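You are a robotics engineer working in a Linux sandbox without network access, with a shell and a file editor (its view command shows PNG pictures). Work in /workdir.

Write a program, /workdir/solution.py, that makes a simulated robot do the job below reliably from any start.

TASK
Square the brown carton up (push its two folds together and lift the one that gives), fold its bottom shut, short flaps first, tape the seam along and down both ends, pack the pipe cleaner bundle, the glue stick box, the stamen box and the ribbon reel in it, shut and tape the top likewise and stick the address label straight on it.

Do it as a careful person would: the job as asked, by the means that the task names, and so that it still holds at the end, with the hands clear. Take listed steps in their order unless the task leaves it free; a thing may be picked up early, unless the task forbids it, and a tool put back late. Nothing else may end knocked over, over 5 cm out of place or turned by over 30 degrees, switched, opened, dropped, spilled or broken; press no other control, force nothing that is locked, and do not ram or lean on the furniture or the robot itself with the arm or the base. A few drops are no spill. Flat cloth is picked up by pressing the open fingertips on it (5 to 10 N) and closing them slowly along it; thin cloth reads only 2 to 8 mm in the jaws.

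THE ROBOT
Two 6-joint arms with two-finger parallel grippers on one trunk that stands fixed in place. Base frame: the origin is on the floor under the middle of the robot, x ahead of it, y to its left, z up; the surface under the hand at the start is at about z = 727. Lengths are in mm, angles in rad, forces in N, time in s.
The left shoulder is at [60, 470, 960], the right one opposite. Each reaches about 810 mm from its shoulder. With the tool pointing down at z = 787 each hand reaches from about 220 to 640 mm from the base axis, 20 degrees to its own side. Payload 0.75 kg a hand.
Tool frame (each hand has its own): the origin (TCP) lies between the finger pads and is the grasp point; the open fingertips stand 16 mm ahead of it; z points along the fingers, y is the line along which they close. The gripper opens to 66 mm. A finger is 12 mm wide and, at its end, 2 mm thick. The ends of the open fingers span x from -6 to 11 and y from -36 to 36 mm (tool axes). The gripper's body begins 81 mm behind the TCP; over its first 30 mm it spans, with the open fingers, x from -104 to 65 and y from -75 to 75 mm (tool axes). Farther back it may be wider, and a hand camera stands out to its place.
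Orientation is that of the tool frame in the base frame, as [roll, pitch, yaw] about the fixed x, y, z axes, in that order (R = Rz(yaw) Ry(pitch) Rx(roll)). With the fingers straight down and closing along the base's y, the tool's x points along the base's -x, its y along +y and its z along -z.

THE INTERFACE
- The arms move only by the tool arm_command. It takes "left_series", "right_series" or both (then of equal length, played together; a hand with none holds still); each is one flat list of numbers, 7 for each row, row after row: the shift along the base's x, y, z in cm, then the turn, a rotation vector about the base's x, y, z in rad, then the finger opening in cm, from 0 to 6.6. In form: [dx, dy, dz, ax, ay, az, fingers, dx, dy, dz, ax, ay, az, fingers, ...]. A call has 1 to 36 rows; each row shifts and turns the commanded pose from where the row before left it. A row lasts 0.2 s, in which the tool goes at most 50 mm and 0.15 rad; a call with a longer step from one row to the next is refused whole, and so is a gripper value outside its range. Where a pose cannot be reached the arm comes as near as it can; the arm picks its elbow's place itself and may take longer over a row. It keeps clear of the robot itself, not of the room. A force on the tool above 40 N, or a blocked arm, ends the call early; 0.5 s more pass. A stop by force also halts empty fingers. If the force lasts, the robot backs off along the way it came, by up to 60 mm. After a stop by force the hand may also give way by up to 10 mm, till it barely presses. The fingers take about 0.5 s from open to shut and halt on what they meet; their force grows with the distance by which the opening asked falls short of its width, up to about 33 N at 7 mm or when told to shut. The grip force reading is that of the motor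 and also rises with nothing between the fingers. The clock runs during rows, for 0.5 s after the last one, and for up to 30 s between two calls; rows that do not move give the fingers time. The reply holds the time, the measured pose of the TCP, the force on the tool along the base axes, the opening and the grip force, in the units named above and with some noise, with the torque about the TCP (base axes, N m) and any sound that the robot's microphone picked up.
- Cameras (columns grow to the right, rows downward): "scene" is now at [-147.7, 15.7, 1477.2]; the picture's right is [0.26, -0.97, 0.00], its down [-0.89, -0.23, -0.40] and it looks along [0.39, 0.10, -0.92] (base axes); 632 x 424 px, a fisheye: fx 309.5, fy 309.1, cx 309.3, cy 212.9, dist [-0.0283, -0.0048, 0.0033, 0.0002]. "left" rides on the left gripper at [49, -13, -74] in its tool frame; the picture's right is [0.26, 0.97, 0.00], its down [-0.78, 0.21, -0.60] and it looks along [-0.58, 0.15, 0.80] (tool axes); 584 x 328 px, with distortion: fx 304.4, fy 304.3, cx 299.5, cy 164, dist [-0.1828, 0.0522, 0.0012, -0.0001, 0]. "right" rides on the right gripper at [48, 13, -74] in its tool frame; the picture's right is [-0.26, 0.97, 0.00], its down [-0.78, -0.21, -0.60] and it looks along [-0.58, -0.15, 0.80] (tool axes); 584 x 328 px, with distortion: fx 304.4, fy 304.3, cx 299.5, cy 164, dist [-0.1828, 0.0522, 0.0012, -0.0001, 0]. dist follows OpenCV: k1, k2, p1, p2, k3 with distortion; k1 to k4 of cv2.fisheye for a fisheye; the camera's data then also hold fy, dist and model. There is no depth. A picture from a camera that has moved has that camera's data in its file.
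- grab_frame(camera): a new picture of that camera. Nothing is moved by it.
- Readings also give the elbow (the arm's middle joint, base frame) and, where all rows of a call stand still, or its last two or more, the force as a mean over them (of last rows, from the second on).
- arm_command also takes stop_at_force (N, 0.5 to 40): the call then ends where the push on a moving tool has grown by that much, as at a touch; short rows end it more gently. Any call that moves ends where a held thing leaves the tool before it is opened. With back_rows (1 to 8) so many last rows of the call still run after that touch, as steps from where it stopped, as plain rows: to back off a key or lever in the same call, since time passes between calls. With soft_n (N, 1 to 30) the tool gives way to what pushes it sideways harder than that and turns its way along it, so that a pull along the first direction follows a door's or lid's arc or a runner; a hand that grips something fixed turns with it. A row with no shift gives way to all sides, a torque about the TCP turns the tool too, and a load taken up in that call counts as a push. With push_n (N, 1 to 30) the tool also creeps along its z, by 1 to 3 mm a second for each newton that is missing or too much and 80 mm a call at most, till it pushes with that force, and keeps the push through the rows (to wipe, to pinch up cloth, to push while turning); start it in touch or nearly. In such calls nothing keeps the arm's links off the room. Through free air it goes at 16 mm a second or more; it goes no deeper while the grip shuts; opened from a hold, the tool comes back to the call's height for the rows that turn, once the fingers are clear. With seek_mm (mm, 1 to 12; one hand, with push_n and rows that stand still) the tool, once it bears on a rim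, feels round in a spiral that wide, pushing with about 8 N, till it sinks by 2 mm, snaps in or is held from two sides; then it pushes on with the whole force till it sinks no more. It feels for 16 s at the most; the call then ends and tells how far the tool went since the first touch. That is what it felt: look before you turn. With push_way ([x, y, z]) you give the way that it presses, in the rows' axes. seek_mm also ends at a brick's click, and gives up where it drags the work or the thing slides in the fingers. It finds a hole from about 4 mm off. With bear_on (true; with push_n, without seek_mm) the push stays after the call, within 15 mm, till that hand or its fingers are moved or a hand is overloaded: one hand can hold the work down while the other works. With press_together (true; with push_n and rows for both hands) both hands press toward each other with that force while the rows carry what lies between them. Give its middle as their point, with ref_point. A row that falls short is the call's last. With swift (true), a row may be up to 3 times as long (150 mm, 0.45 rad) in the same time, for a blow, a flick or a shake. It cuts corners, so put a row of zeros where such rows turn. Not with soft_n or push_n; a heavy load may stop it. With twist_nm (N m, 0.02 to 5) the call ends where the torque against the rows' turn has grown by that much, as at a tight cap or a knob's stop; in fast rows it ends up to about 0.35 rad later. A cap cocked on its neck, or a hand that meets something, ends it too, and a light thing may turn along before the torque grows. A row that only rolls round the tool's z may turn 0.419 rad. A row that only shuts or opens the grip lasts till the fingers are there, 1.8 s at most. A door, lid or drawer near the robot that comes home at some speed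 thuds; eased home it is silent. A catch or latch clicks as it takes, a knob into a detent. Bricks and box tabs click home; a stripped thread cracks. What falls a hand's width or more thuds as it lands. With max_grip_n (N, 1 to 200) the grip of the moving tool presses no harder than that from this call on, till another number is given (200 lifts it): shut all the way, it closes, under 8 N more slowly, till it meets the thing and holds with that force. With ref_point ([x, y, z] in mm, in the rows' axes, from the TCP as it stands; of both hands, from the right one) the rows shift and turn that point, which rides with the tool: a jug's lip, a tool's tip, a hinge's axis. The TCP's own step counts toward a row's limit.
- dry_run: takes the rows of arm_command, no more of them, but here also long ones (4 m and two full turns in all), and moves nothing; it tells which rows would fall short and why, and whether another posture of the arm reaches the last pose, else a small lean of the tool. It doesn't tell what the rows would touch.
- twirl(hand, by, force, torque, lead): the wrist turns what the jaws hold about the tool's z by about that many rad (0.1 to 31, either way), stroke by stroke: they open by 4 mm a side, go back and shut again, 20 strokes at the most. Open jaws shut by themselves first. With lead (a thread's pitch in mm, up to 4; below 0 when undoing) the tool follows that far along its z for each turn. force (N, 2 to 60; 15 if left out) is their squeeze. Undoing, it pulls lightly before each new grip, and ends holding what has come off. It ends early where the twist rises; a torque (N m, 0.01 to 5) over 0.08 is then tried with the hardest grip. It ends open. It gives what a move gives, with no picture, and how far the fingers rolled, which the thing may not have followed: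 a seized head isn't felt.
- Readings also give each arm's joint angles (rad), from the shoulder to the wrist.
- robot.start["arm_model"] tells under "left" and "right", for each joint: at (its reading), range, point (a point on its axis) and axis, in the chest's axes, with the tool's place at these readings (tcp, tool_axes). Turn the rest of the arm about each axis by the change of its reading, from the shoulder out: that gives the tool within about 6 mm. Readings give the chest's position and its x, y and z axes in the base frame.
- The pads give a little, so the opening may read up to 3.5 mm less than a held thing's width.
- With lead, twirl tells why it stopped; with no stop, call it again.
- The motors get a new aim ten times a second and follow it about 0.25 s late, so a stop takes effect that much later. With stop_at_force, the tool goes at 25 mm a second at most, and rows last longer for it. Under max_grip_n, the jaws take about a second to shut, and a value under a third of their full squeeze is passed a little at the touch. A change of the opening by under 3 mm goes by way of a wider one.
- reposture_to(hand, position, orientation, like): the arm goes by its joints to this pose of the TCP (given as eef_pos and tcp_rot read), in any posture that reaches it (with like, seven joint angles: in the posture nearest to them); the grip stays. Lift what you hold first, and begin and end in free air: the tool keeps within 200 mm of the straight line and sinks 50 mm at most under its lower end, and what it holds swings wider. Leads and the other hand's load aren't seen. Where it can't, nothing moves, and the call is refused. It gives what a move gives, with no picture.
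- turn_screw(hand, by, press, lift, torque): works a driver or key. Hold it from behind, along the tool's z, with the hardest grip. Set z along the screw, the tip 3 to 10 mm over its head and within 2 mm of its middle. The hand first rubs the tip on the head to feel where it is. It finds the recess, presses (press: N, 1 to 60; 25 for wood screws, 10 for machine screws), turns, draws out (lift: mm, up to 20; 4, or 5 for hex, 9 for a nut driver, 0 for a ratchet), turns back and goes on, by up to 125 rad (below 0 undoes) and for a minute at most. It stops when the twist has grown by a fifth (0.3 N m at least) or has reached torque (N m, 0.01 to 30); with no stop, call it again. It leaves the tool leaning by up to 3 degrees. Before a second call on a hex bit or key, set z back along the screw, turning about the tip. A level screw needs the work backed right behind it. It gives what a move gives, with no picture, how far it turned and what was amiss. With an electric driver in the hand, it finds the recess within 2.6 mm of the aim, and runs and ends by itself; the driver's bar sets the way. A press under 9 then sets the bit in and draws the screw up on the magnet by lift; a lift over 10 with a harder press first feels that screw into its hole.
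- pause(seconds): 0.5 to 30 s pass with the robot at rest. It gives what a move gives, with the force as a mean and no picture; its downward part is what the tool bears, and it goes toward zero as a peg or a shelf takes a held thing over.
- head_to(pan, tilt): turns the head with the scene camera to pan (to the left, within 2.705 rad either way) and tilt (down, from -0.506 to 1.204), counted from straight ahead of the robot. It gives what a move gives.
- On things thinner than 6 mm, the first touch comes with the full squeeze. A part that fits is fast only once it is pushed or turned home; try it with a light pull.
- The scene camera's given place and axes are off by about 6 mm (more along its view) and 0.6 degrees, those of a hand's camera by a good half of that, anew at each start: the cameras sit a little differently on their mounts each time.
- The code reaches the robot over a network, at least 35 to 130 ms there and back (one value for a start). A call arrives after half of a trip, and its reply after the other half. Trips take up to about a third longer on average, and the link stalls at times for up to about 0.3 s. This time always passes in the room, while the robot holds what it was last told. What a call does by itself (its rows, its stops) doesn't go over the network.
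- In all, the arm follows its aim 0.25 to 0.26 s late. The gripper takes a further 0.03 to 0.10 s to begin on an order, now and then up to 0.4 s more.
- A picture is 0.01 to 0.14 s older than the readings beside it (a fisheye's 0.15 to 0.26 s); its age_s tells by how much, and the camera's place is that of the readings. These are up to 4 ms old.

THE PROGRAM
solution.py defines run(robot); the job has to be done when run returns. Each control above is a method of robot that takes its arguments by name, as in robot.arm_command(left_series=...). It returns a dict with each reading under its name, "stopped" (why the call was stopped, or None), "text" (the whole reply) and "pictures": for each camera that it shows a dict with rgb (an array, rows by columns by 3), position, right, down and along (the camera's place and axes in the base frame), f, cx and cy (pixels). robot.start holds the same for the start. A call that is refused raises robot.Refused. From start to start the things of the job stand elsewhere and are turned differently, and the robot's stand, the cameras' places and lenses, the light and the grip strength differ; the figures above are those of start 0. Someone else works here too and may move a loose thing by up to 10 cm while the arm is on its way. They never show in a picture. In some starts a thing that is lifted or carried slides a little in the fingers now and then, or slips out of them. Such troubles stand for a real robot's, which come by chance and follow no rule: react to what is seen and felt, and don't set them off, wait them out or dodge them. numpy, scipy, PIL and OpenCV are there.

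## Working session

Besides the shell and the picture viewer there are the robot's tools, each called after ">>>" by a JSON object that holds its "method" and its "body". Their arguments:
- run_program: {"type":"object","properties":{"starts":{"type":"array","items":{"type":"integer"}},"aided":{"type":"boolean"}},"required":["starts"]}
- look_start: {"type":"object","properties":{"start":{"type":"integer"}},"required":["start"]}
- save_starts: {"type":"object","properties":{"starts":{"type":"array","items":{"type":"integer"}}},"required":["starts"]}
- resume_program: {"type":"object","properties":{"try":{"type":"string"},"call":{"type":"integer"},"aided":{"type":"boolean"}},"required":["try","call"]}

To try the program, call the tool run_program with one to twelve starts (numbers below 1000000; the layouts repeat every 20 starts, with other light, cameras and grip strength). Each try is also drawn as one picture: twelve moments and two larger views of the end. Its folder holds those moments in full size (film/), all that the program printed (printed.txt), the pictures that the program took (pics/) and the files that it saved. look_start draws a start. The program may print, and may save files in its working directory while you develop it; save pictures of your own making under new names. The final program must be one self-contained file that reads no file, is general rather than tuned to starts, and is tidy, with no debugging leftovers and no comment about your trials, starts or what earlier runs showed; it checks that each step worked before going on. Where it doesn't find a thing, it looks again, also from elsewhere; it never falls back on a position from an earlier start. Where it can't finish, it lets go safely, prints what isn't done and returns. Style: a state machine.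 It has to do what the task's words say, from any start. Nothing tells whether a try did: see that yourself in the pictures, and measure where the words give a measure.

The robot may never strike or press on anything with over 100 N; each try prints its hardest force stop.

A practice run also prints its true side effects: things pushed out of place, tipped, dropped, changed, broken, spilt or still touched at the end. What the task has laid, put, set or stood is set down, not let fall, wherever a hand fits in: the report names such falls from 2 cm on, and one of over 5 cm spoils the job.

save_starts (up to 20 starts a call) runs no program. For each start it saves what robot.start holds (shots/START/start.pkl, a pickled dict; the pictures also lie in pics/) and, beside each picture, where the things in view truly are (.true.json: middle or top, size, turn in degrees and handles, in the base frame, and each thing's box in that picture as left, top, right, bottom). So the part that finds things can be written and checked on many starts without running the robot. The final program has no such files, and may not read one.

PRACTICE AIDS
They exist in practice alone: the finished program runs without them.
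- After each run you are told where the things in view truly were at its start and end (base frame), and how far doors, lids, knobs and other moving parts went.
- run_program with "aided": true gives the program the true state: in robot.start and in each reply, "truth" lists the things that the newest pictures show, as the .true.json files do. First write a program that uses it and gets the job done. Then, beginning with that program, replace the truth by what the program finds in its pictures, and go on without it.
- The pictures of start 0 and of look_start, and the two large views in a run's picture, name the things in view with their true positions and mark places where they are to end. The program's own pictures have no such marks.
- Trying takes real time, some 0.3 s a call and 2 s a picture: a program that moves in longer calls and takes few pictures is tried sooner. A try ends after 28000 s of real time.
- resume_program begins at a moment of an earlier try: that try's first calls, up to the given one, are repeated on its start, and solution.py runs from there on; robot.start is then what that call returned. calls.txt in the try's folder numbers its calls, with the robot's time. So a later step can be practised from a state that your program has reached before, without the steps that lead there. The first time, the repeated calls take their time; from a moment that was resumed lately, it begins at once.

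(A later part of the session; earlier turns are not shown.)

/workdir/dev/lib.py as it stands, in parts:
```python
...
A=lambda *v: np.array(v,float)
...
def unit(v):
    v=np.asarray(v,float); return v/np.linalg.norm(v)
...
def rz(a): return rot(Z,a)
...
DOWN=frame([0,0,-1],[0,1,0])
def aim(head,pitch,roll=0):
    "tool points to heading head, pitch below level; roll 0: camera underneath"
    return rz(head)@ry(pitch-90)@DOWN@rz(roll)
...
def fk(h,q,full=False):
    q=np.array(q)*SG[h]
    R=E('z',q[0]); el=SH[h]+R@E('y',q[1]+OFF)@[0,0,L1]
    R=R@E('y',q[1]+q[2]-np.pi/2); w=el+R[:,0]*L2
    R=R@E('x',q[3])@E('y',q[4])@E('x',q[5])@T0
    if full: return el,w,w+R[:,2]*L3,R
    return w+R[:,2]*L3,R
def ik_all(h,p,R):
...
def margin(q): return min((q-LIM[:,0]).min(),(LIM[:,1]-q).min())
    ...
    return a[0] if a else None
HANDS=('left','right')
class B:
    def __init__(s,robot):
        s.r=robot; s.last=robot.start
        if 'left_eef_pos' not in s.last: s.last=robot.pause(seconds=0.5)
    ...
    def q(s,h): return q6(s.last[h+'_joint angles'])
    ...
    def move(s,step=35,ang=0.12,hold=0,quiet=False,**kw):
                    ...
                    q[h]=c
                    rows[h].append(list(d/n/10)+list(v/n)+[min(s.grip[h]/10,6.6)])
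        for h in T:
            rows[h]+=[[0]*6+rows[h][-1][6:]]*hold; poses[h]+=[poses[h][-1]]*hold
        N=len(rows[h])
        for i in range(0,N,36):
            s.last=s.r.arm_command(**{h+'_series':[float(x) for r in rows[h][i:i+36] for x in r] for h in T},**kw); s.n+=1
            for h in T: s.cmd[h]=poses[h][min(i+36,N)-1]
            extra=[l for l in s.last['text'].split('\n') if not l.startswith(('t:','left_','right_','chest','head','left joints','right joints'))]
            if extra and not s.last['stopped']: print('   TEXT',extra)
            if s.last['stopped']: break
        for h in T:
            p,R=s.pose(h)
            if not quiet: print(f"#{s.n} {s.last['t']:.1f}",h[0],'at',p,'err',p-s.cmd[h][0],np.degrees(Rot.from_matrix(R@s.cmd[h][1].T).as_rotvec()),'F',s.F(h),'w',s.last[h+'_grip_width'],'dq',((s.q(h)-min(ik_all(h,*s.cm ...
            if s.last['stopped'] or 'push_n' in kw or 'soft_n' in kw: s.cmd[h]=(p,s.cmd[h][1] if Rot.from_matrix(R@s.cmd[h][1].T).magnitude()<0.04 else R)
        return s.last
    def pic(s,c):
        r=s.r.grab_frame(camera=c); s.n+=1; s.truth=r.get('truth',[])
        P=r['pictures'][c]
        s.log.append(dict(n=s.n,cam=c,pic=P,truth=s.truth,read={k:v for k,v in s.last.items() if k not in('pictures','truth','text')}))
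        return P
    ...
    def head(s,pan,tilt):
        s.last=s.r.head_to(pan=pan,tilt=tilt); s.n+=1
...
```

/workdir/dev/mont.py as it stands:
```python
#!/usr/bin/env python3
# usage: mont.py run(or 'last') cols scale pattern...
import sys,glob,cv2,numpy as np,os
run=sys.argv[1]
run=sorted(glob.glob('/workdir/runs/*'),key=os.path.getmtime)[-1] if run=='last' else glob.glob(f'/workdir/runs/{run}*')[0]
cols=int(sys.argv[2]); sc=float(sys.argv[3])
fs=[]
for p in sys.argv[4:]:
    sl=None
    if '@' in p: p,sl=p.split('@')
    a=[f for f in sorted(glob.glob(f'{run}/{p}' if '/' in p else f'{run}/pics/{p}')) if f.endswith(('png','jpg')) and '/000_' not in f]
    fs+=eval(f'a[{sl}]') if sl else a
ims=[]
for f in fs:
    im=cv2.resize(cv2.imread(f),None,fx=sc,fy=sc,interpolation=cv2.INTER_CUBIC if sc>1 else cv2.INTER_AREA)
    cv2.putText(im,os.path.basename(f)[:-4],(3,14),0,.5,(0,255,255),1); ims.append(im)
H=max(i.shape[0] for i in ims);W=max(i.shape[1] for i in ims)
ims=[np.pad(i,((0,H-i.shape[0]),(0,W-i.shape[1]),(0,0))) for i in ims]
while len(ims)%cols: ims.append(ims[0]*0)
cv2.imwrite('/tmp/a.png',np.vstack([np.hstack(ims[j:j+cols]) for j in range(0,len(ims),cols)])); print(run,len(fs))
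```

```bash
cd /workdir; dev/pr; dev/mont.py last 3 0.8 '*'
```

```text
#2 5.0 l at [430.1  28.6 799.2] err [-2.9  3.6 -0.8] [ 0.3  1.4 -0.5] F [-3.3  2.5  1.6] w 66.1 dq [-7  0 -1  7 30 -8] 
#2 5.0 r at [ 429.  -397.4  803.9] err [-4.   2.6  3.9] [0.8 1.4 0.5] F [-3.   0.6  1.6] w 66.1 dq [  1  -3  -2 -11  30  19] 
#4 6.0 l at [430.2  27.  749.5] err [-2.8  5.  -0.5] [ 0.3  1.6 -0.5] F [-4.4  2.9  2.8] w 66.1 dq [-9  0  4  8 31 -9] 
#5 7.8 l at [430.5  26.7 745.5] err [-2.5  4.7 15.5] [-0.2  2.3 -0.3] F [-3.4  2.1  3.1] w 66.1 dq [-14 -33   9   4  60   9] stopped in row 5 (left hand): the force on the tool passed its limit at 40 N (the readings
   TEXT ['stops so far: 1, the hardest at 40 N']
#6 8.8 r at [ 426.4 -384.1  758.1] err [-6.6  5.9  8.1] [1.2 0.9 1.6] F [-3.5  1.2  4.5] w 65.9 dq [  7 -17   7 -14  37   9] 
   TEXT ['stops so far: 1, the hardest at 40 N']
#7 10.3 r at [ 428.7 -385.1  747.2] err [-4.3  4.9 17.2] [ 1.9 -0.2  2.1] F [-14.5  -3.   29.9] w 64.3 dq [  0 -39  10 -16  53  -3] 
   TEXT ['stops so far: 1, the hardest at 40 N']
#10 11.2 l at [433.8  12.2 750.1] err [0.8 0.2 3.5] [-0.4  1.8 -0.6] F [-3.7  3.9  0.9] w 66.1 dq [-11   8 -28  12  50  -5] 
#10 11.2 r at [ 427.9 -383.6  748.7] err [-5.1  1.4  0.5] [1.4 1.8 0.3] F [ 2.2 -0.8 -1.1] w 65.9 dq [ -6  11  -6 -10  36  13] 
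   TEXT ['stops so far: 1, the hardest at 40 N']
#11 11.9 r at [ 429.  -379.7  748.6] err [-4.  -1.7  0.4] [1.1 1.7 0. ] F [ 2.4 -0.8 -2. ] w 66.1 dq [-13   8  -8 -17  35  18] 
     C[433.0, -105.0, 729.0] yaw -90.0 tilt 0 bw=178 lw=2 rw=2
[-4.1  4.7  1.7]
   TEXT ['stops so far: 1, the hardest at 40 N']
#12 12.7 r at [ 428.7 -374.6  748.6] err [-4.3 -1.6  0.4] [1.1 1.7 0.2] F [ 2.9 -1.1  0. ] w 65.9 dq [-12   9  -6 -15  34  15] 
     C[433.0, -105.0, 729.0] yaw -90.0 tilt 0 bw=178 lw=2 rw=2
[-3.6  4.3  1.3]
   TEXT ['stops so far: 1, the hardest at 40 N']
#13 13.4 r at [ 428.3 -366.3  748.5] err [-4.7  1.7  0.3] [1.1 1.8 0.7] F [ 3.3 -0.6 -2.8] w 66.1 dq [ -2   8  -8 -16  35  18] 
     C[434.0, -102.0, 729.0] yaw -91.0 tilt 0 bw=178 lw=2 rw=2
[-4.2  2.5  1.3]
   TEXT ['stops so far: 1, the hardest at 40 N']
#14 14.2 r at [ 428.6 -365.6  748.6] err [-4.4 -2.6  0.4] [1.  1.8 0.2] F [ 3.6 -2.6 -1. ] w 65.9 dq [-15   8  -7 -19  35  17] 
     C[435.0, -101.0, 729.0] yaw -91.0 tilt 0 bw=178 lw=2 rw=2
[-3.9  3.8  0.9]
   TEXT ['stops so far: 1, the hardest at 40 N']
#16 15.2 r at [ 429.1 -362.2  759.1] err [-3.9  0.8 -1.4] [0.9 1.7 0.2] F [ 2.4 -0.7 -3.8] w 66.1 dq [-4 11 -6 -8 26 15] 
     C[435.0, -98.0, 729.0] yaw -91.0 tilt 0 bw=178 lw=2 rw=2
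   TEXT ['stops so far: 1, the hardest at 40 N']
#17 16.1 r at [ 429.8 -358.3  771.1] err [-3.2  1.6 -1.4] [0.9 1.7 0.3] F [ 4.1 -0.5 -4.2] w 66.1 dq [-2 13 -8 -6 27 16] 
     C[435.0, -98.0, 729.0] yaw -91.0 tilt 0 bw=178 lw=2 rw=2
   TEXT ['stops so far: 1, the hardest at 40 N']
#18 17.5 r at [ 430.5 -349.8  793.4] err [-2.5  0.9 -1.7] [0.9 1.7 0.1] F [ 3.6 -0.9 -3.2] w 66.1 dq [ -3  15 -11  -6  28  15] 
     C[435.0, -98.0, 729.0] yaw -91.0 tilt 0 bw=178 lw=2 rw=2
   TEXT ['stops so far: 1, the hardest at 40 N']
#19 18.6 r at [ 430. -337.  813.] err [-3.   1.  -2.2] [0.9 1.9 0.2] F [ 2.8 -0.4 -3.1] w 66.1 dq [ -2  18 -11  -5  29  13] 
     C[436.0, -98.0, 729.0] yaw -91.0 tilt 0 bw=178 lw=2 rw=2
     C[436.0, -98.0, 729.0] yaw -91.0 tilt 0 bw=178 lw=2 rw=2
   TEXT ['stops so far: 1, the hardest at 40 N']
#21 20.2 r at [ 426.7 -312.6  835.3] err [-6.3  1.  -4.5] [0.7 2.3 0.2] F [ 0.  -0.7 -3.8] w 66.1 dq [-3 17 -1 -2 28 12] 
     C[436.0, -98.0, 729.0] yaw -91.0 tilt 0 bw=178 lw=2 rw=2
   TEXT ['stops so far: 1, the hardest at 40 N']
#22 21.8 r at [ 424.5 -284.8  851. ] err [-8.5 -0.3 -5.5] [0.7 2.8 0.5] F [-1.2 -0.2 -2.4] w 66.1 dq [-5 18  4 -1 34  9] 
     C[436.0, -98.0, 729.0] yaw -91.0 tilt 0 bw=178 lw=2 rw=2
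   TEXT ['stops so far: 1, the hardest at 40 N']
#23 23.3 r at [ 425.  -253.9  857.8] err [-8.  -0.7 -6.8] [0.3 2.7 0.6] F [ 0.3 -1.1 -2.4] w 66.1 dq [-4 19  3 -3 32  7] 
     C[436.0, -98.0, 729.0] yaw -91.0 tilt 0 bw=178 lw=2 rw=2
   TEXT ['stops so far: 1, the hardest at 40 N']
#24 24.7 r at [ 427.2 -223.2  866.3] err [-5.8 -1.2  2.1] [0.5 1.5 0.8] F [-3.9 -1.1  1.6] w 66.1 dq [-5 -3  2 -5 33  6] 
     C[436.0, -98.0, 729.0] yaw -91.0 tilt 0 bw=178 lw=2 rw=2
     C[436.0, -98.0, 729.0] yaw -91.0 tilt 0 bw=178 lw=2 rw=2
   TEXT ['stops so far: 1, the hardest at 40 N']
#26 28.1 r at [ 431.5 -327.1  865.5] err [-1.5  2.9 -1.7] [0.6 1.8 0.2] F [ 4.1 -0.2 -2.4] w 66.1 dq [  4  17 -14  -1  23  17] 
     C[436.0, -98.0, 729.0] yaw -91.0 tilt 0 bw=178 lw=2 rw=2
     C[436.0, -98.0, 729.0] yaw -91.0 tilt 0 bw=178 lw=2 rw=2
   TEXT ['stops so far: 1, the hardest at 40 N']
#28 32.9 r at [ 430.6 -327.5  865.8] err [-2.4  2.5 -1.4] [0.6 1.9 0.4] F [ 2.6  1.3 -2.1] w 66.1 dq [  2  15 -12  -3  25  17] 
     C[436.0, -98.0, 729.0] yaw -91.0 tilt 0 bw=178 lw=2 rw=2
   TEXT ['stops so far: 1, the hardest at 40 N']
#29 37.6 r at [ 427.6 -171.9  848.2] err [-5.4 -1.9  1. ] [0.2 1.3 0.7] F [-3.3 -2.4  2.3] w 66.1 dq [-5 -2  5 -7 28  5] 
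     C[436.0, -98.0, 729.0] yaw -91.0 tilt 0 bw=178 lw=2 rw=2
     C[436.0, -98.0, 729.0] yaw -91.0 tilt 0 bw=178 lw=2 rw=2
   TEXT ['stops so far: 1, the hardest at 40 N']
#31 42.5 r at [ 431.  -327.4  865.4] err [-2.   2.6 -1.8] [0.6 1.8 0.2] F [ 4.9 -0.3 -3.7] w 66.1 dq [  2  17 -12  -1  23  17] 
     C[436.0, -98.0, 729.0] yaw -91.0 tilt 0 bw=178 lw=2 rw=2
     C[436.0, -98.0, 729.0] yaw -91.0 tilt 0 bw=178 lw=2 rw=2
/workdir/runs/006_start16 9
```

View /tmp/a.png

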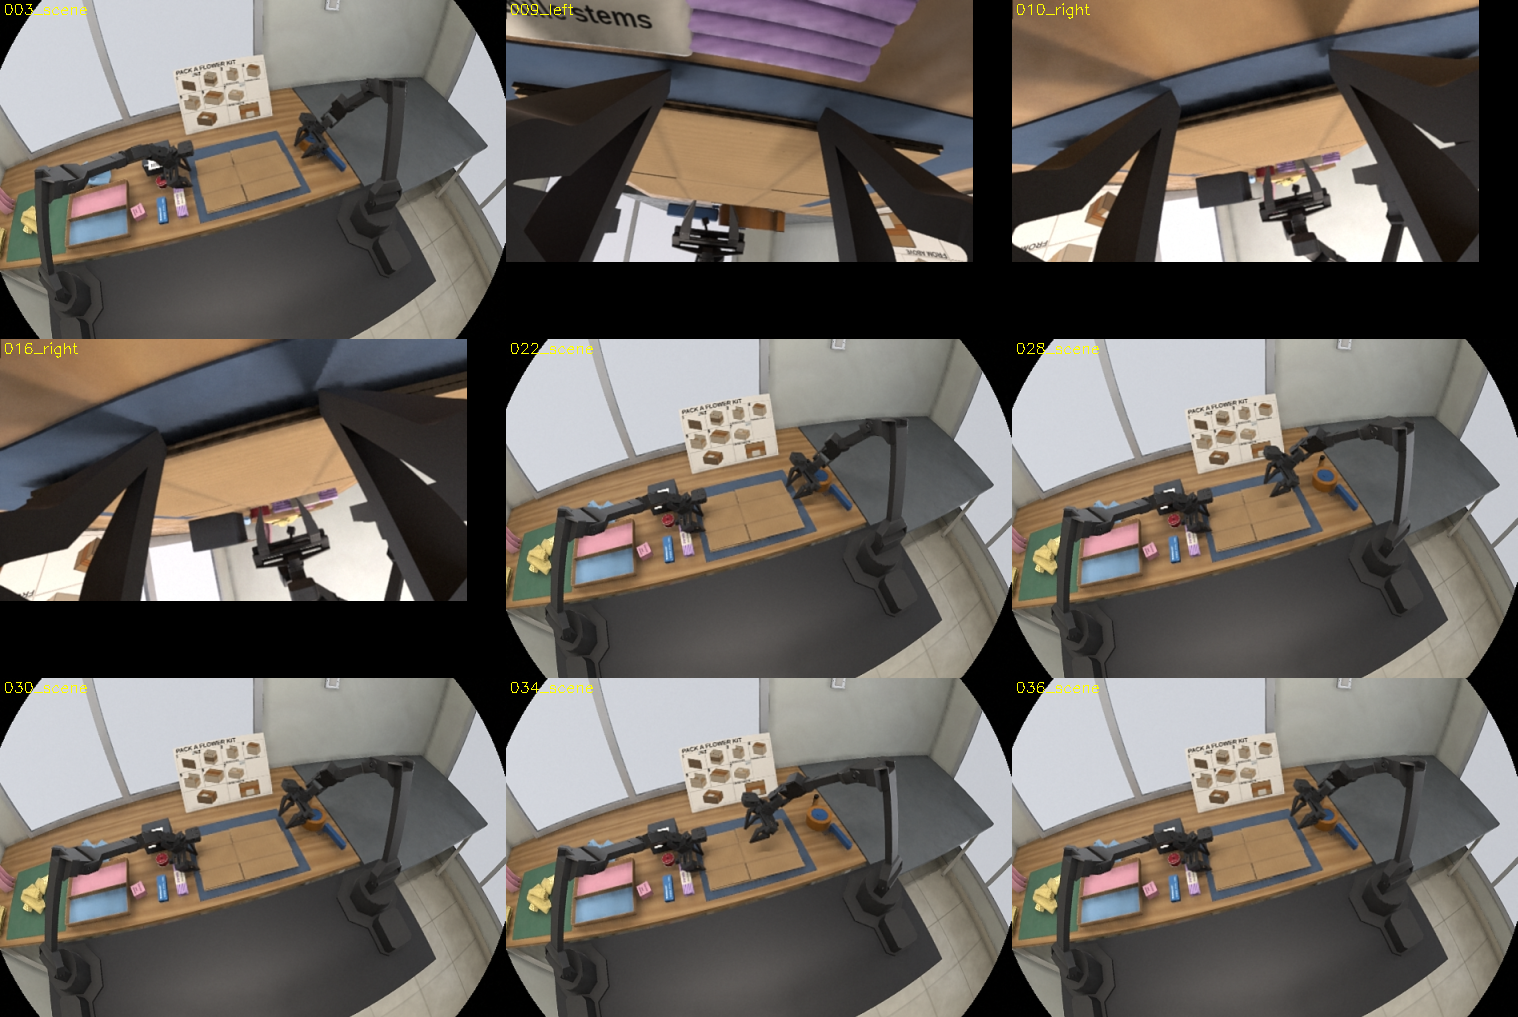

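```bash
cd /workdir && cat > dev/vis.py <<'E'
class Cam:
    def __init__(s,P):
        s.p=np.array(P['position'],float); M=np.array([P['right'],P['down'],P['along']],float).T
        u,_,v=np.linalg.svd(M); s.R=u@v
        s.f=np.array([P['f'],P.get('fy',P['f'])]); s.c=np.array([P['cx'],P['cy']]); s.d=np.array(P['dist'],float); s.fish=P['model']=='fisheye'; s.rgb=P.get('rgb')
        s.K=np.array([[s.f[0],0,s.c[0]],[0,s.f[1],s.c[1]],[0,0,1]])
    def pix(s,v):
        d=s.d
        if s.fish:
            r=np.hypot(v[...,0],v[...,1])+1e-9; t=np.arctan2(r,v[...,2]); t2=t*t
            return v[...,:2]*(t*(1+t2*(d[0]+t2*(d[1]+t2*(d[2]+t2*d[3]))))/r)[...,None]*s.f+s.c
        z=np.maximum(v[...,2],1e-3); x=v[...,0]/z; y=v[...,1]/z; r2=np.minimum(x*x+y*y,4); k=1+r2*(d[0]+r2*(d[1]+r2*d[4]))
        return np.stack([x*k+2*d[2]*x*y+d[3]*(r2+2*x*x),y*k+d[2]*(r2+2*y*y)+2*d[3]*x*y],-1)*s.f+s.c
    def proj(s,P): return s.pix((np.asarray(P,float)-s.p)@s.R)
    def dirs(s,uv):
        uv=np.asarray(uv,float).reshape(-1,1,2)
        n=cv2.fisheye.undistortPoints(uv,s.K,s.d) if s.fish else cv2.undistortPointsIter(uv,s.K,s.d,None,None,(3,50,1e-8))
        v=np.c_[n[:,0],np.ones(len(n))]; return v/np.linalg.norm(v,axis=1)[:,None]
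    def onz(s,uv,z):
        v=s.dirs(uv)@s.R.T; return s.p+v*((z-s.p[2])/v[:,2])[:,None]
    def top(s,x0,x1,y0,y1,z,res=1.):
        xs=np.arange(x1,x0,-res); ys=np.arange(y1,y0,-res)
        G=np.stack([*np.meshgrid(xs,ys,indexing='ij'),np.full((len(xs),len(ys)),z)],-1)
        uv=np.clip(s.proj(G),-5000,5000).astype(np.float32); return cv2.remap(s.rgb,uv[...,0],uv[...,1],cv2.INTER_CUBIC)
def poly(im,c,P,col=(0,255,0),sc=1,closed=True):
    P=np.array(P,float); Q=np.roll(P,-1,0)
    for a,b in list(zip(P,Q))[:None if closed else -1]:
        W=np.linspace(a,b,12)
        if (((W-c.p)@c.R)[:,2]<5).any(): continue
        u=np.clip((c.proj(W)+.5)*sc-.5,-9000,9000); cv2.polylines(im,[(u*8).astype(np.int32)],False,col,1,cv2.LINE_AA,3)
def rect(c,yaw,sx,sy,z=None):
    c=np.array(c,float)
    if z is not None: c[2]=z
    return np.array([c+rz(yaw)@[a*sx/2,b*sy/2,0] for a,b in((1,1),(1,-1),(-1,-1),(-1,1))])
def grid(ims,cols,f='/tmp/a.png'):
    H=max(i.shape[0] for i in ims);W=max(i.shape[1] for i in ims)
    ims=[np.pad(i,((0,H-i.shape[0]),(0,W-i.shape[1]),(0,0))) for i in ims]
    while len(ims)%cols: ims.append(ims[0]*0)
    cv2.imwrite(f,np.vstack([np.hstack(ims[j:j+cols]) for j in range(0,len(ims),cols)])[...,::-1])
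def shot(i):
    import json
    s=pickle.load(open(f'/workdir/shots/{i}/start.pkl','rb')); T={}
    for c in ['scene','left','right']:
        for t in json.load(open(f'/workdir/shots/{i}/pics/000_{c}.true.json'))['things']: T[t['name']]=t
    return s,T
def runlog(r):
    import glob,os
    d=sorted(glob.glob('/workdir/runs/*'),key=os.path.getmtime)[-1] if r=='last' else glob.glob(f'/workdir/runs/{r}*')[0]
    return pickle.load(open(d+'/log.pkl','rb'))
E
cat > dev/all.py <<'E'
exec(open('/workdir/dev/lib.py').read()); exec(open('/workdir/dev/vis.py').read())
E
python3 - <<'E'
exec(open('/workdir/dev/all.py').read())
ims=[]
for i in [2,3,6,9,10,16]:
    s,T=shot(i)
    for h in HANDS:
        c=Cam(s['pictures'][h]); im=c.rgb.copy()
        for n,t in T.items():
            if 'foot_top_z' in t and n not in('brown carton','carton leaflet'): poly(im,c,rect(t['centre'],t['yaw'],*t['size'][:2],t['foot_top_z'][1]))
        t=T['brown carton']; poly(im,c,rect(t['centre']+rz(t['yaw'])@[75,0,0],t['yaw'],360,252,736))
        ims.append(cv2.resize(im,None,fx=.75,fy=.75,interpolation=cv2.INTER_AREA))
grid(ims,4)
E
```

```text
(no output)
```

View /tmp/a.png

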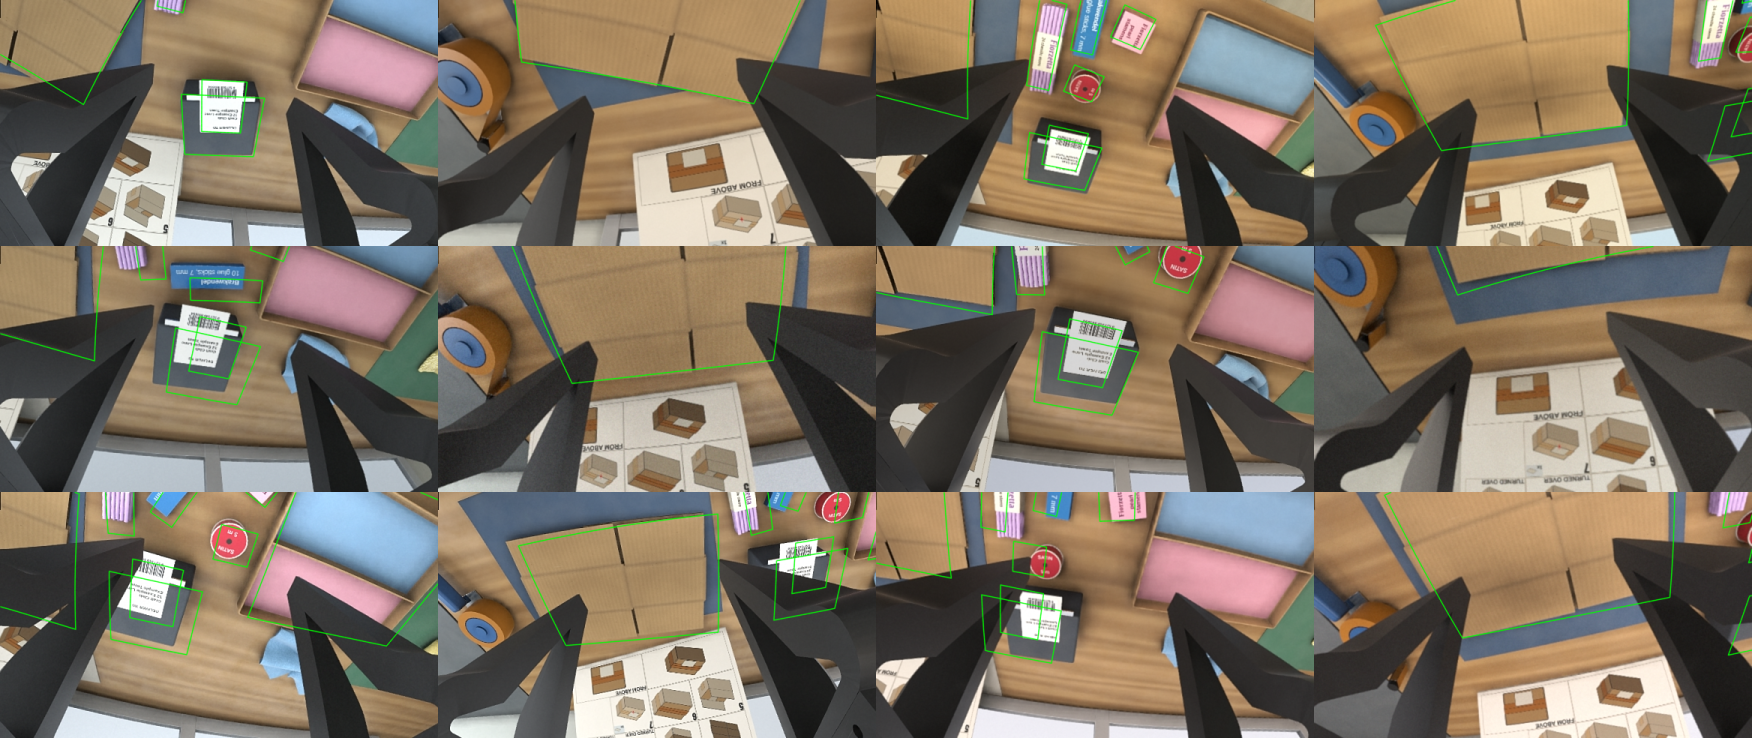

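```bash
cd /workdir && python3 - <<'E'
s=open('dev/lib.py').read()
s=s.replace("'left joints','right joints'))]","'left joints','right joints','stops so far'))]")
s=s.replace("truth=s.truth,read","truth=s.truth,cmd=dict(s.cmd),read")
s=s.replace("HANDS=('left','right')","""HANDS=('left','right')
def ortho(M):
    u,_,v=np.linalg.svd(M); return u@v
CAM={'left':(A(49,-13,-74.),ortho(np.array([[0.26, 0.97, 0.00],[-0.78, 0.21, -0.60],[-0.58, 0.15, 0.80]]).T)),'right':(A(48,13,-74.),ortho(np.array([[-0.26, 0.97, 0.00],[-0.78, -0.21, -0.60],[-0.58, -0.15, 0.80]]).T))}""")
s=s.replace("    def pic(s,c):","""    def jmove(s,h,q1,g=None,**kw):
        q0=min(ik_all(h,*s.cmd[h]),key=lambda x:abs(x-s.q(h)).max()); n=math.ceil(abs(q1-q0).max()/0.1)
        return s.move(**{h:[(*fk(h,q0+(q1-q0)*i/n),g) for i in range(1,n+1)]},step=49,ang=.149,**kw)
    def pic(s,c):""")
open('dev/lib.py','w').write(s)
E
cat > dev/e2.py <<'E'
def main(b):
    b.head(-0.3,0.9)
    rng=np.random.default_rng(1)
    b.move(left=([330,330,950],DOWN,66),right=([330,-520,950],DOWN,66),quiet=True)
    b.pic('scene'); b.head(0,0.9); b.r.pause(seconds=.5); b.pic('scene'); b.head(-0.6,0.7); b.r.pause(seconds=.5); b.pic('scene'); b.head(-0.3,1.1); b.r.pause(seconds=.5); b.pic('scene');b.head(-0.3,0.9)
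    for h in('right','left'):
        qs=[]
        while len(qs)<22:
            R=aim(rng.uniform(-180,180),rng.uniform(45,90),rng.uniform(-180,180))
            v=R@unit(CAM[h][1]@[0,-0.22,1])
            if v[2]>-.7: continue
            p=A(433,-150 if h=='left' else -200,730)-v*rng.uniform(270,420)-R@CAM[h][0]
            c=ik_all(h,p,R)
            if not c or margin(c[0])<.15 or c[0][4]<.4 or p[0]>520 or p[0]<270 or p[2]<850 or c[0][2]<.6 or abs(c[0][3])>1.7: continue
            qs.append(c[0])
        q00=b.q(h)
        while qs:
            i=np.argmin([abs(q-b.q(h)).max() for q in qs]); b.jmove(h,qs.pop(i),hold=2); b.pic(h)
        b.jmove(h,q00)
    b.move(left=([400,130,900],aim(-90,40),66),right=([400,-100,900],DOWN,66)); b.pic('left')
    b.move(right=([400,-100,900],rz(90)@DOWN,66),hold=2); b.pic('left')
    b.move(right=([400,-100,900],rz(90)@DOWN,0),hold=4); b.pic('left'); b.pic('right')
    b.move(right=([400,-100,900],rz(45)@DOWN,30),hold=4); b.pic('left'); b.pic('right')
E
cat dev/lib.py dev/e2.py > solution.py
```

```text
(no output)
```

>>> {"method": "run_program", "body": {"starts": [16,36], "aided": true}}

```text
start 16: the program ran to its end; ended at 151 s after 115 calls; force stops 0; side effects: none; picture: runs/007_start16/film.png
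truly, at the start (base frame, mm): brown carton middle [433.0, -105.0, 729.0], turned -90.0 degrees; pipe cleaner bundle middle [383.0, 82.0, 737.0], turned 0.0 degrees; brown carton inside top [388.0, -105.0, 805.0], turned -90.0 degrees; glue stick box middle [363.0, 155.0, 734.0], turned -2.0 degrees; stamen box middle [376.0, 247.0, 739.0], turned -163.0 degrees; ribbon reel middle [488.0, 140.0, 737.0], turned 92.0 degrees; address label middle [556.0, 145.0, 800.0], turned -90.0 degrees; brown carton front bottom flap middle [344.0, -105.0, 729.0], turned to 0.0 degrees (shut 90.0, open 0.0); brown carton back bottom flap middle [344.0, -255.0, 738.0], turned to 0.0 degrees (shut 90.0, open 0.0); brown carton left bottom flap middle [348.0, -75.0, 735.0], turned to 0.0 degrees (shut 90.0, open 0.0); brown carton back wall middle [433.0, -255.0, 738.0], turned to 178.0 degrees (shut 90.0, open 0.0); brown carton left wall middle [433.0, -75.0, 735.0], turned to 2.0 degrees (shut 90.0, open 0.0); brown carton front top flap middle [522.0, -105.0, 729.0], turned to 0.0 degrees (shut 90.0, open 0.0); brown carton back top flap middle [522.0, -255.0, 738.0], turned to 0.0 degrees (shut 90.0, open 0.0); brown carton left top flap middle [518.0, -75.0, 735.0], turned to 0.0 degrees (shut 90.0, open 0.0); label feeder middle [594.0, 145.0, 762.0], turned -90.0 degrees
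truly, at the end (base frame, mm): brown carton middle [433.0, -105.0, 729.0], turned -90.0 degrees; pipe cleaner bundle middle [383.0, 82.0, 737.0], turned 0.0 degrees; brown carton inside top [388.0, -105.0, 805.0], turned -90.0 degrees; glue stick box middle [363.0, 155.0, 734.0], turned -2.0 degrees; stamen box middle [376.0, 247.0, 739.0], turned -163.0 degrees; ribbon reel middle [488.0, 140.0, 737.0], turned 92.0 degrees; address label middle [556.0, 145.0, 800.0], turned -90.0 degrees; brown carton left wall middle [433.0, -75.0, 735.0], turned to 2.0 degrees (shut 90.0, open 0.0); brown carton left bottom flap middle [348.0, -75.0, 735.0], turned to 0.0 degrees (shut 90.0, open 0.0); brown carton front bottom flap middle [344.0, -105.0, 729.0], turned to 0.0 degrees (shut 90.0, open 0.0); brown carton left top flap middle [518.0, -75.0, 735.0], turned to 0.0 degrees (shut 90.0, open 0.0); brown carton front top flap middle [522.0, -105.0, 729.0], turned to 0.0 degrees (shut 90.0, open 0.0); brown carton back wall middle [433.0, -255.0, 738.0], turned to 178.0 degrees (shut 90.0, open 0.0); brown carton back bottom flap middle [344.0, -255.0, 738.0], turned to 0.0 degrees (shut 90.0, open 0.0); label feeder middle [594.0, 145.0, 762.0], turned -90.0 degrees; brown carton back top flap middle [522.0, -255.0, 738.0], turned to 0.0 degrees (shut 90.0, open 0.0)
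truly, parts that move: brown carton front bottom flap turns from 90 (shut) to 0 (open) degrees: 0 at the start, 0 to 0 on the way, 0 at the end; brown carton back bottom flap turns from 90 (shut) to 0 (open) degrees: 0 at the start, 0 to 0 on the way, 0 at the end; brown carton left bottom flap turns from 90 (shut) to 0 (open) degrees: 0 at the start, 0 to 0 on the way, 0 at the end; brown carton back wall turns from 90 (shut) to 0 (open) degrees: 178 at the start, 178 to 178 on the way, 178 at the end; brown carton left wall turns from 90 (shut) to 0 (open) degrees: 2 at the start, 2 to 2 on the way, 2 at the end; brown carton front top flap turns from 90 (shut) to 0 (open) degrees: 0 at the start, 0 to 0 on the way, 0 at the end; brown carton back top flap turns from 90 (shut) to 0 (open) degrees: 0 at the start, 0 to 0 on the way, 0 at the end; brown carton left top flap turns from 90 (shut) to 0 (open) degrees: 0 at the start, 0 to 0 on the way, 0 at the end
0.5  -1.2 -16.7] [2.4 0.3 0.8] F [ 2.7 -6.3  0. ] w 66.1 dq [  7  37 -20 -32  29  29] 
#100 134.5 l at [ 325.6 -100.3  878. ] err [-1.5  2.8 -3.9] [ 1.  -0.2  0.8] F [-1.5  3.1  1.2] w 66.1 dq [  8   2   6 -38  14  40] 
#102 138.5 l at [330.6 329.7 953.6] err [ 1.5 -0.4  0.9] [-0.4 -0.3 -0.1] F [ 4.  -2.1 -0.3] w 66.1 dq [-4  0 -4  5 -3 -7] 
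#103 142.1 l at [396.1 133.  899.5] err [-3.9  3.  -0.5] [ 0.2  1.1 -0.7] F [-3.8  0.7  1. ] w 66.1 dq [ -6  -2   5 -15  22   9] 
#103 142.1 r at [ 398.6 -102.5  901.7] err [-1.4 -2.5  1.7] [ 0.4 -0.2 -0. ] F [-3.6 -5.5 -2.2] w 66.1 dq [ -2 -15  22   3 -12  -4] 
#105 145.9 r at [ 399.7 -101.2  901.8] err [-0.3 -1.2  1.8] [ 0.1  1.5 -0.2] F [-2.7 -2.4 -0.7] w 66.1 dq [ -9   8 -18  21  28 -11] 
#107 147.9 r at [ 399.8 -101.2  901.7] err [-0.2 -1.2  1.7] [ 0.1  1.5 -0.2] F [-1.7 -2.1  0.4] w 0.0 dq [ -9   8 -18  21  28 -11] 
#110 150.7 r at [ 401.5 -100.3  900.2] err [ 1.5 -0.3  0.2] [0.3 0.9 0.1] F [1.9 1.6 0.3] w 30.1 dq [ -9   8 -14  17  14 -16]

start 36: the program ran to its end; ended at 163 s after 115 calls; force stops 0; side effects: none; picture: runs/007_start36/film.png
truly, at the start (base frame, mm): brown carton middle [433.0, -105.0, 729.0], turned -90.0 degrees; pipe cleaner bundle middle [383.0, 82.0, 737.0], turned 0.0 degrees; brown carton inside top [388.0, -105.0, 805.0], turned -90.0 degrees; glue stick box middle [363.0, 155.0, 734.0], turned -2.0 degrees; stamen box middle [376.0, 247.0, 739.0], turned -163.0 degrees; ribbon reel middle [488.0, 140.0, 737.0], turned 92.0 degrees; address label middle [556.0, 145.0, 800.0], turned -90.0 degrees; brown carton left bottom flap middle [348.0, -75.0, 735.0], turned to 0.0 degrees (shut 90.0, open 0.0); brown carton front bottom flap middle [344.0, -105.0, 729.0], turned to 0.0 degrees (shut 90.0, open 0.0); brown carton left wall middle [433.0, -75.0, 735.0], turned to 2.0 degrees (shut 90.0, open 0.0); brown carton back bottom flap middle [344.0, -255.0, 738.0], turned to 0.0 degrees (shut 90.0, open 0.0); label feeder middle [594.0, 145.0, 762.0], turned -90.0 degrees; brown carton left top flap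 middle [518.0, -75.0, 735.0], turned to 0.0 degrees (shut 90.0, open 0.0); brown carton back wall middle [433.0, -255.0, 738.0], turned to 178.0 degrees (shut 90.0, open 0.0); brown carton front top flap middle [522.0, -105.0, 729.0], turned to 0.0 degrees (shut 90.0, open 0.0); brown carton back top flap middle [522.0, -255.0, 738.0], turned to 0.0 degrees (shut 90.0, open 0.0)
truly, at the end (base frame, mm): brown carton middle [433.0, -105.0, 729.0], turned -90.0 degrees; pipe cleaner bundle middle [383.0, 82.0, 737.0], turned 0.0 degrees; brown carton inside top [388.0, -105.0, 805.0], turned -90.0 degrees; glue stick box middle [363.0, 155.0, 734.0], turned -2.0 degrees; stamen box middle [376.0, 247.0, 739.0], turned -163.0 degrees; ribbon reel middle [488.0, 140.0, 737.0], turned 92.0 degrees; address label middle [556.0, 145.0, 800.0], turned -90.0 degrees; brown carton left wall middle [433.0, -75.0, 735.0], turned to 2.0 degrees (shut 90.0, open 0.0); brown carton left bottom flap middle [348.0, -75.0, 735.0], turned to 0.0 degrees (shut 90.0, open 0.0); brown carton front bottom flap middle [344.0, -105.0, 729.0], turned to 0.0 degrees (shut 90.0, open 0.0); brown carton left top flap middle [518.0, -75.0, 735.0], turned to 0.0 degrees (shut 90.0, open 0.0); brown carton front top flap middle [522.0, -105.0, 729.0], turned to 0.0 degrees (shut 90.0, open 0.0); brown carton back wall middle [433.0, -255.0, 738.0], turned to 178.0 degrees (shut 90.0, open 0.0); brown carton back bottom flap middle [344.0, -255.0, 738.0], turned to 0.0 degrees (shut 90.0, open 0.0); label feeder middle [594.0, 145.0, 762.0], turned -90.0 degrees; brown carton back top flap middle [522.0, -255.0, 738.0], turned to 0.0 degrees (shut 90.0, open 0.0)
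truly, parts that move: brown carton left bottom flap turns from 90 (shut) to 0 (open) degrees: 0 at the start, 0 to 0 on the way, 0 at the end; brown carton front bottom flap turns from 90 (shut) to 0 (open) degrees: 0 at the start, 0 to 0 on the way, 0 at the end; brown carton left wall turns from 90 (shut) to 0 (open) degrees: 2 at the start, 2 to 2 on the way, 2 at the end; brown carton back bottom flap turns from 90 (shut) to 0 (open) degrees: 0 at the start, 0 to 0 on the way, 0 at the end; brown carton left top flap turns from 90 (shut) to 0 (open) degrees: 0 at the start, 0 to 0 on the way, 0 at the end; brown carton back wall turns from 90 (shut) to 0 (open) degrees: 178 at the start, 178 to 178 on the way, 178 at the end; brown carton front top flap turns from 90 (shut) to 0 (open) degrees: 0 at the start, 0 to 0 on the way, 0 at the end; brown carton back top flap turns from 90 (shut) to 0 (open) degrees: 0 at the start, 0 to 0 on the way, 0 at the end
[ -0.8   0.8 -15.5] [2.5 0.4 0.8] F [ 1.8 -4.3 -0.7] w 66.0 dq [  9  30 -11 -30  29  32] 
#100 145.4 l at [323.8 -99.4 878.3] err [-3.3  3.7 -3.6] [ 0.9 -0.4  1.1] F [-1.7  3.6  1.2] w 66.0 dq [ 12  -3  15 -50  11  60] 
#102 149.6 l at [331.4 327.1 951. ] err [ 1.8 -3.1 -0.8] [-0.6 -0.3  0.3] F [ 3.3 -2.  -0.5] w 66.0 dq [  2   6  -4   7 -10   5] 
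#103 153.3 l at [395.4 132.5 898.6] err [-4.6  2.5 -1.4] [-0.1  1.2 -0.7] F [-2.9  2.6  0.6] w 66.0 dq [-6  1  7 -6 24  2] 
#103 153.3 r at [ 396.8 -103.5  901. ] err [-3.2 -3.5  1. ] [ 0.5 -0.1 -0.1] F [-2.9 -5.3 -1. ] w 66.0 dq [ -2 -22  36   5 -19  -2] 
#105 157.3 r at [ 398.  -100.9  902. ] err [-2.  -0.9  2. ] [ 0.1  1.6 -0.1] F [-4.9 -5.3 -0.9] w 66.0 dq [ -8   4 -14  23  30 -11] 
#107 159.3 r at [ 398.5 -100.5  901.7] err [-1.5 -0.5  1.7] [ 0.1  1.6 -0.1] F [-2.7 -4.5 -0.9] w 0.0 dq [ -8   8 -18  21  30 -11] 
#110 162.9 r at [ 399.8 -101.2  897.3] err [-0.2 -1.2 -2.7] [0.2 1.2 0.2] F [2.5 1.2 0.5] w 30.0 dq [ -9   8  -2  17   7 -16]
```

```bash
cd /workdir; ls runs; dev/mont.py 007 2 1.4 '*left*@-4:'
```

```text
002_start0
003_start0
004_start12
005_start16
006_start16
007_start16
007_start36
/workdir/runs/007_start36 4
```

View /tmp/a.png

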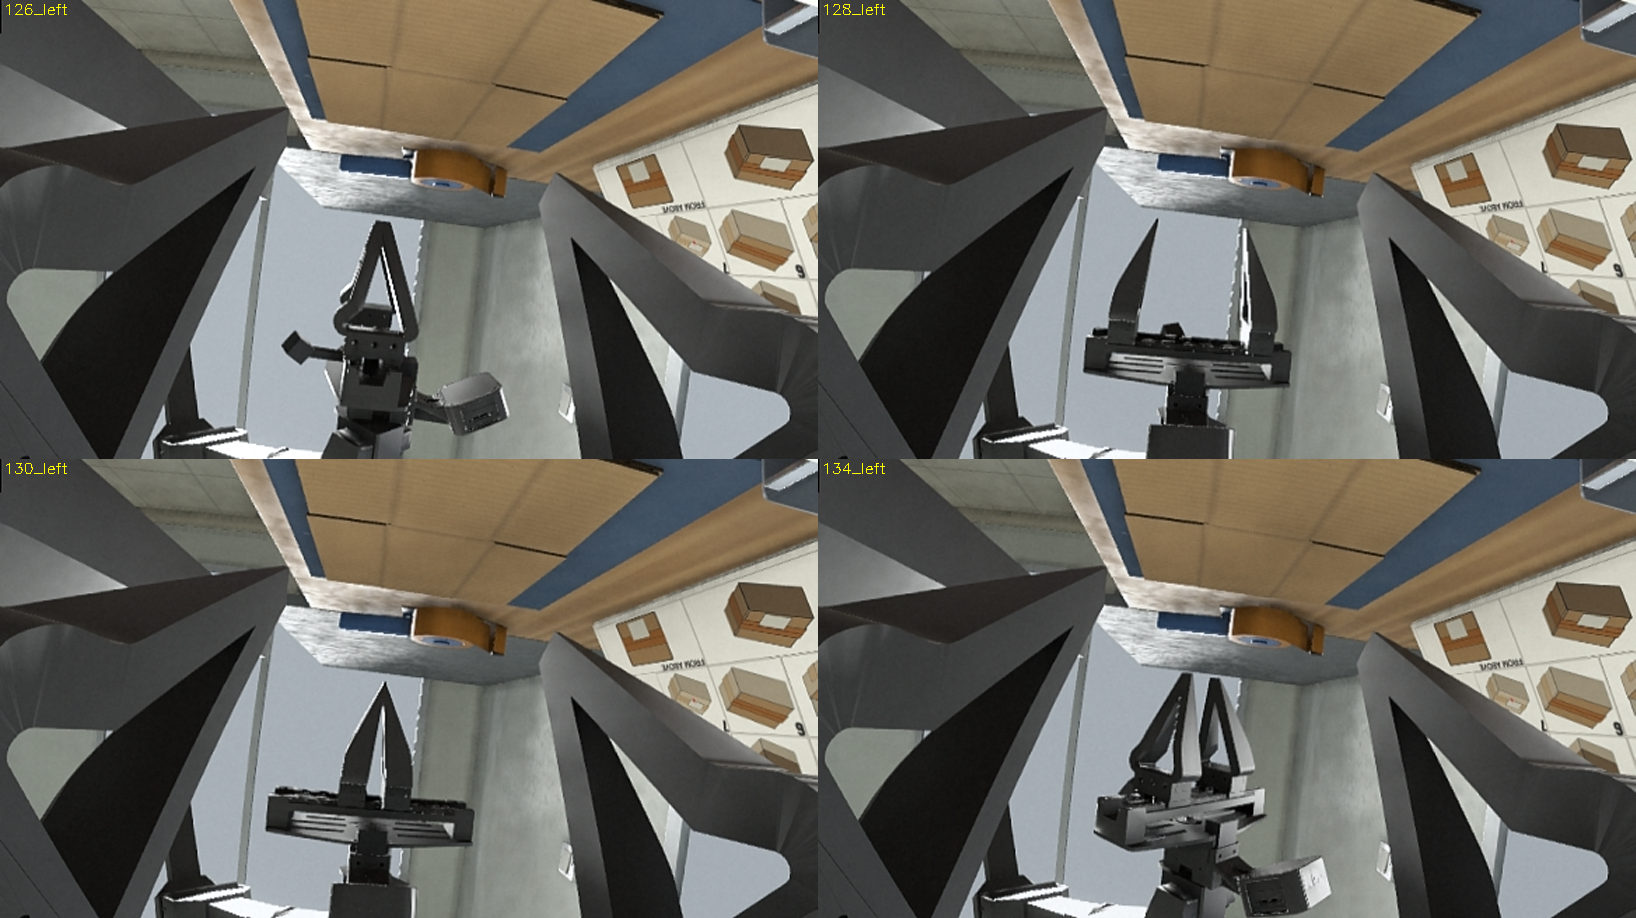

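```bash
cd /workdir && python3 - <<'E'
exec(open('/workdir/dev/all.py').read())
L=runlog('007_start16')
ims=[]
for e in [L[0],L[1],L[3]]+L[4:48:5]:
    c=Cam(e['pic']); ims.append(c.top(200,660,-480,100,727,1.3))
grid(ims,4)
E
```

```text
(no output)
```

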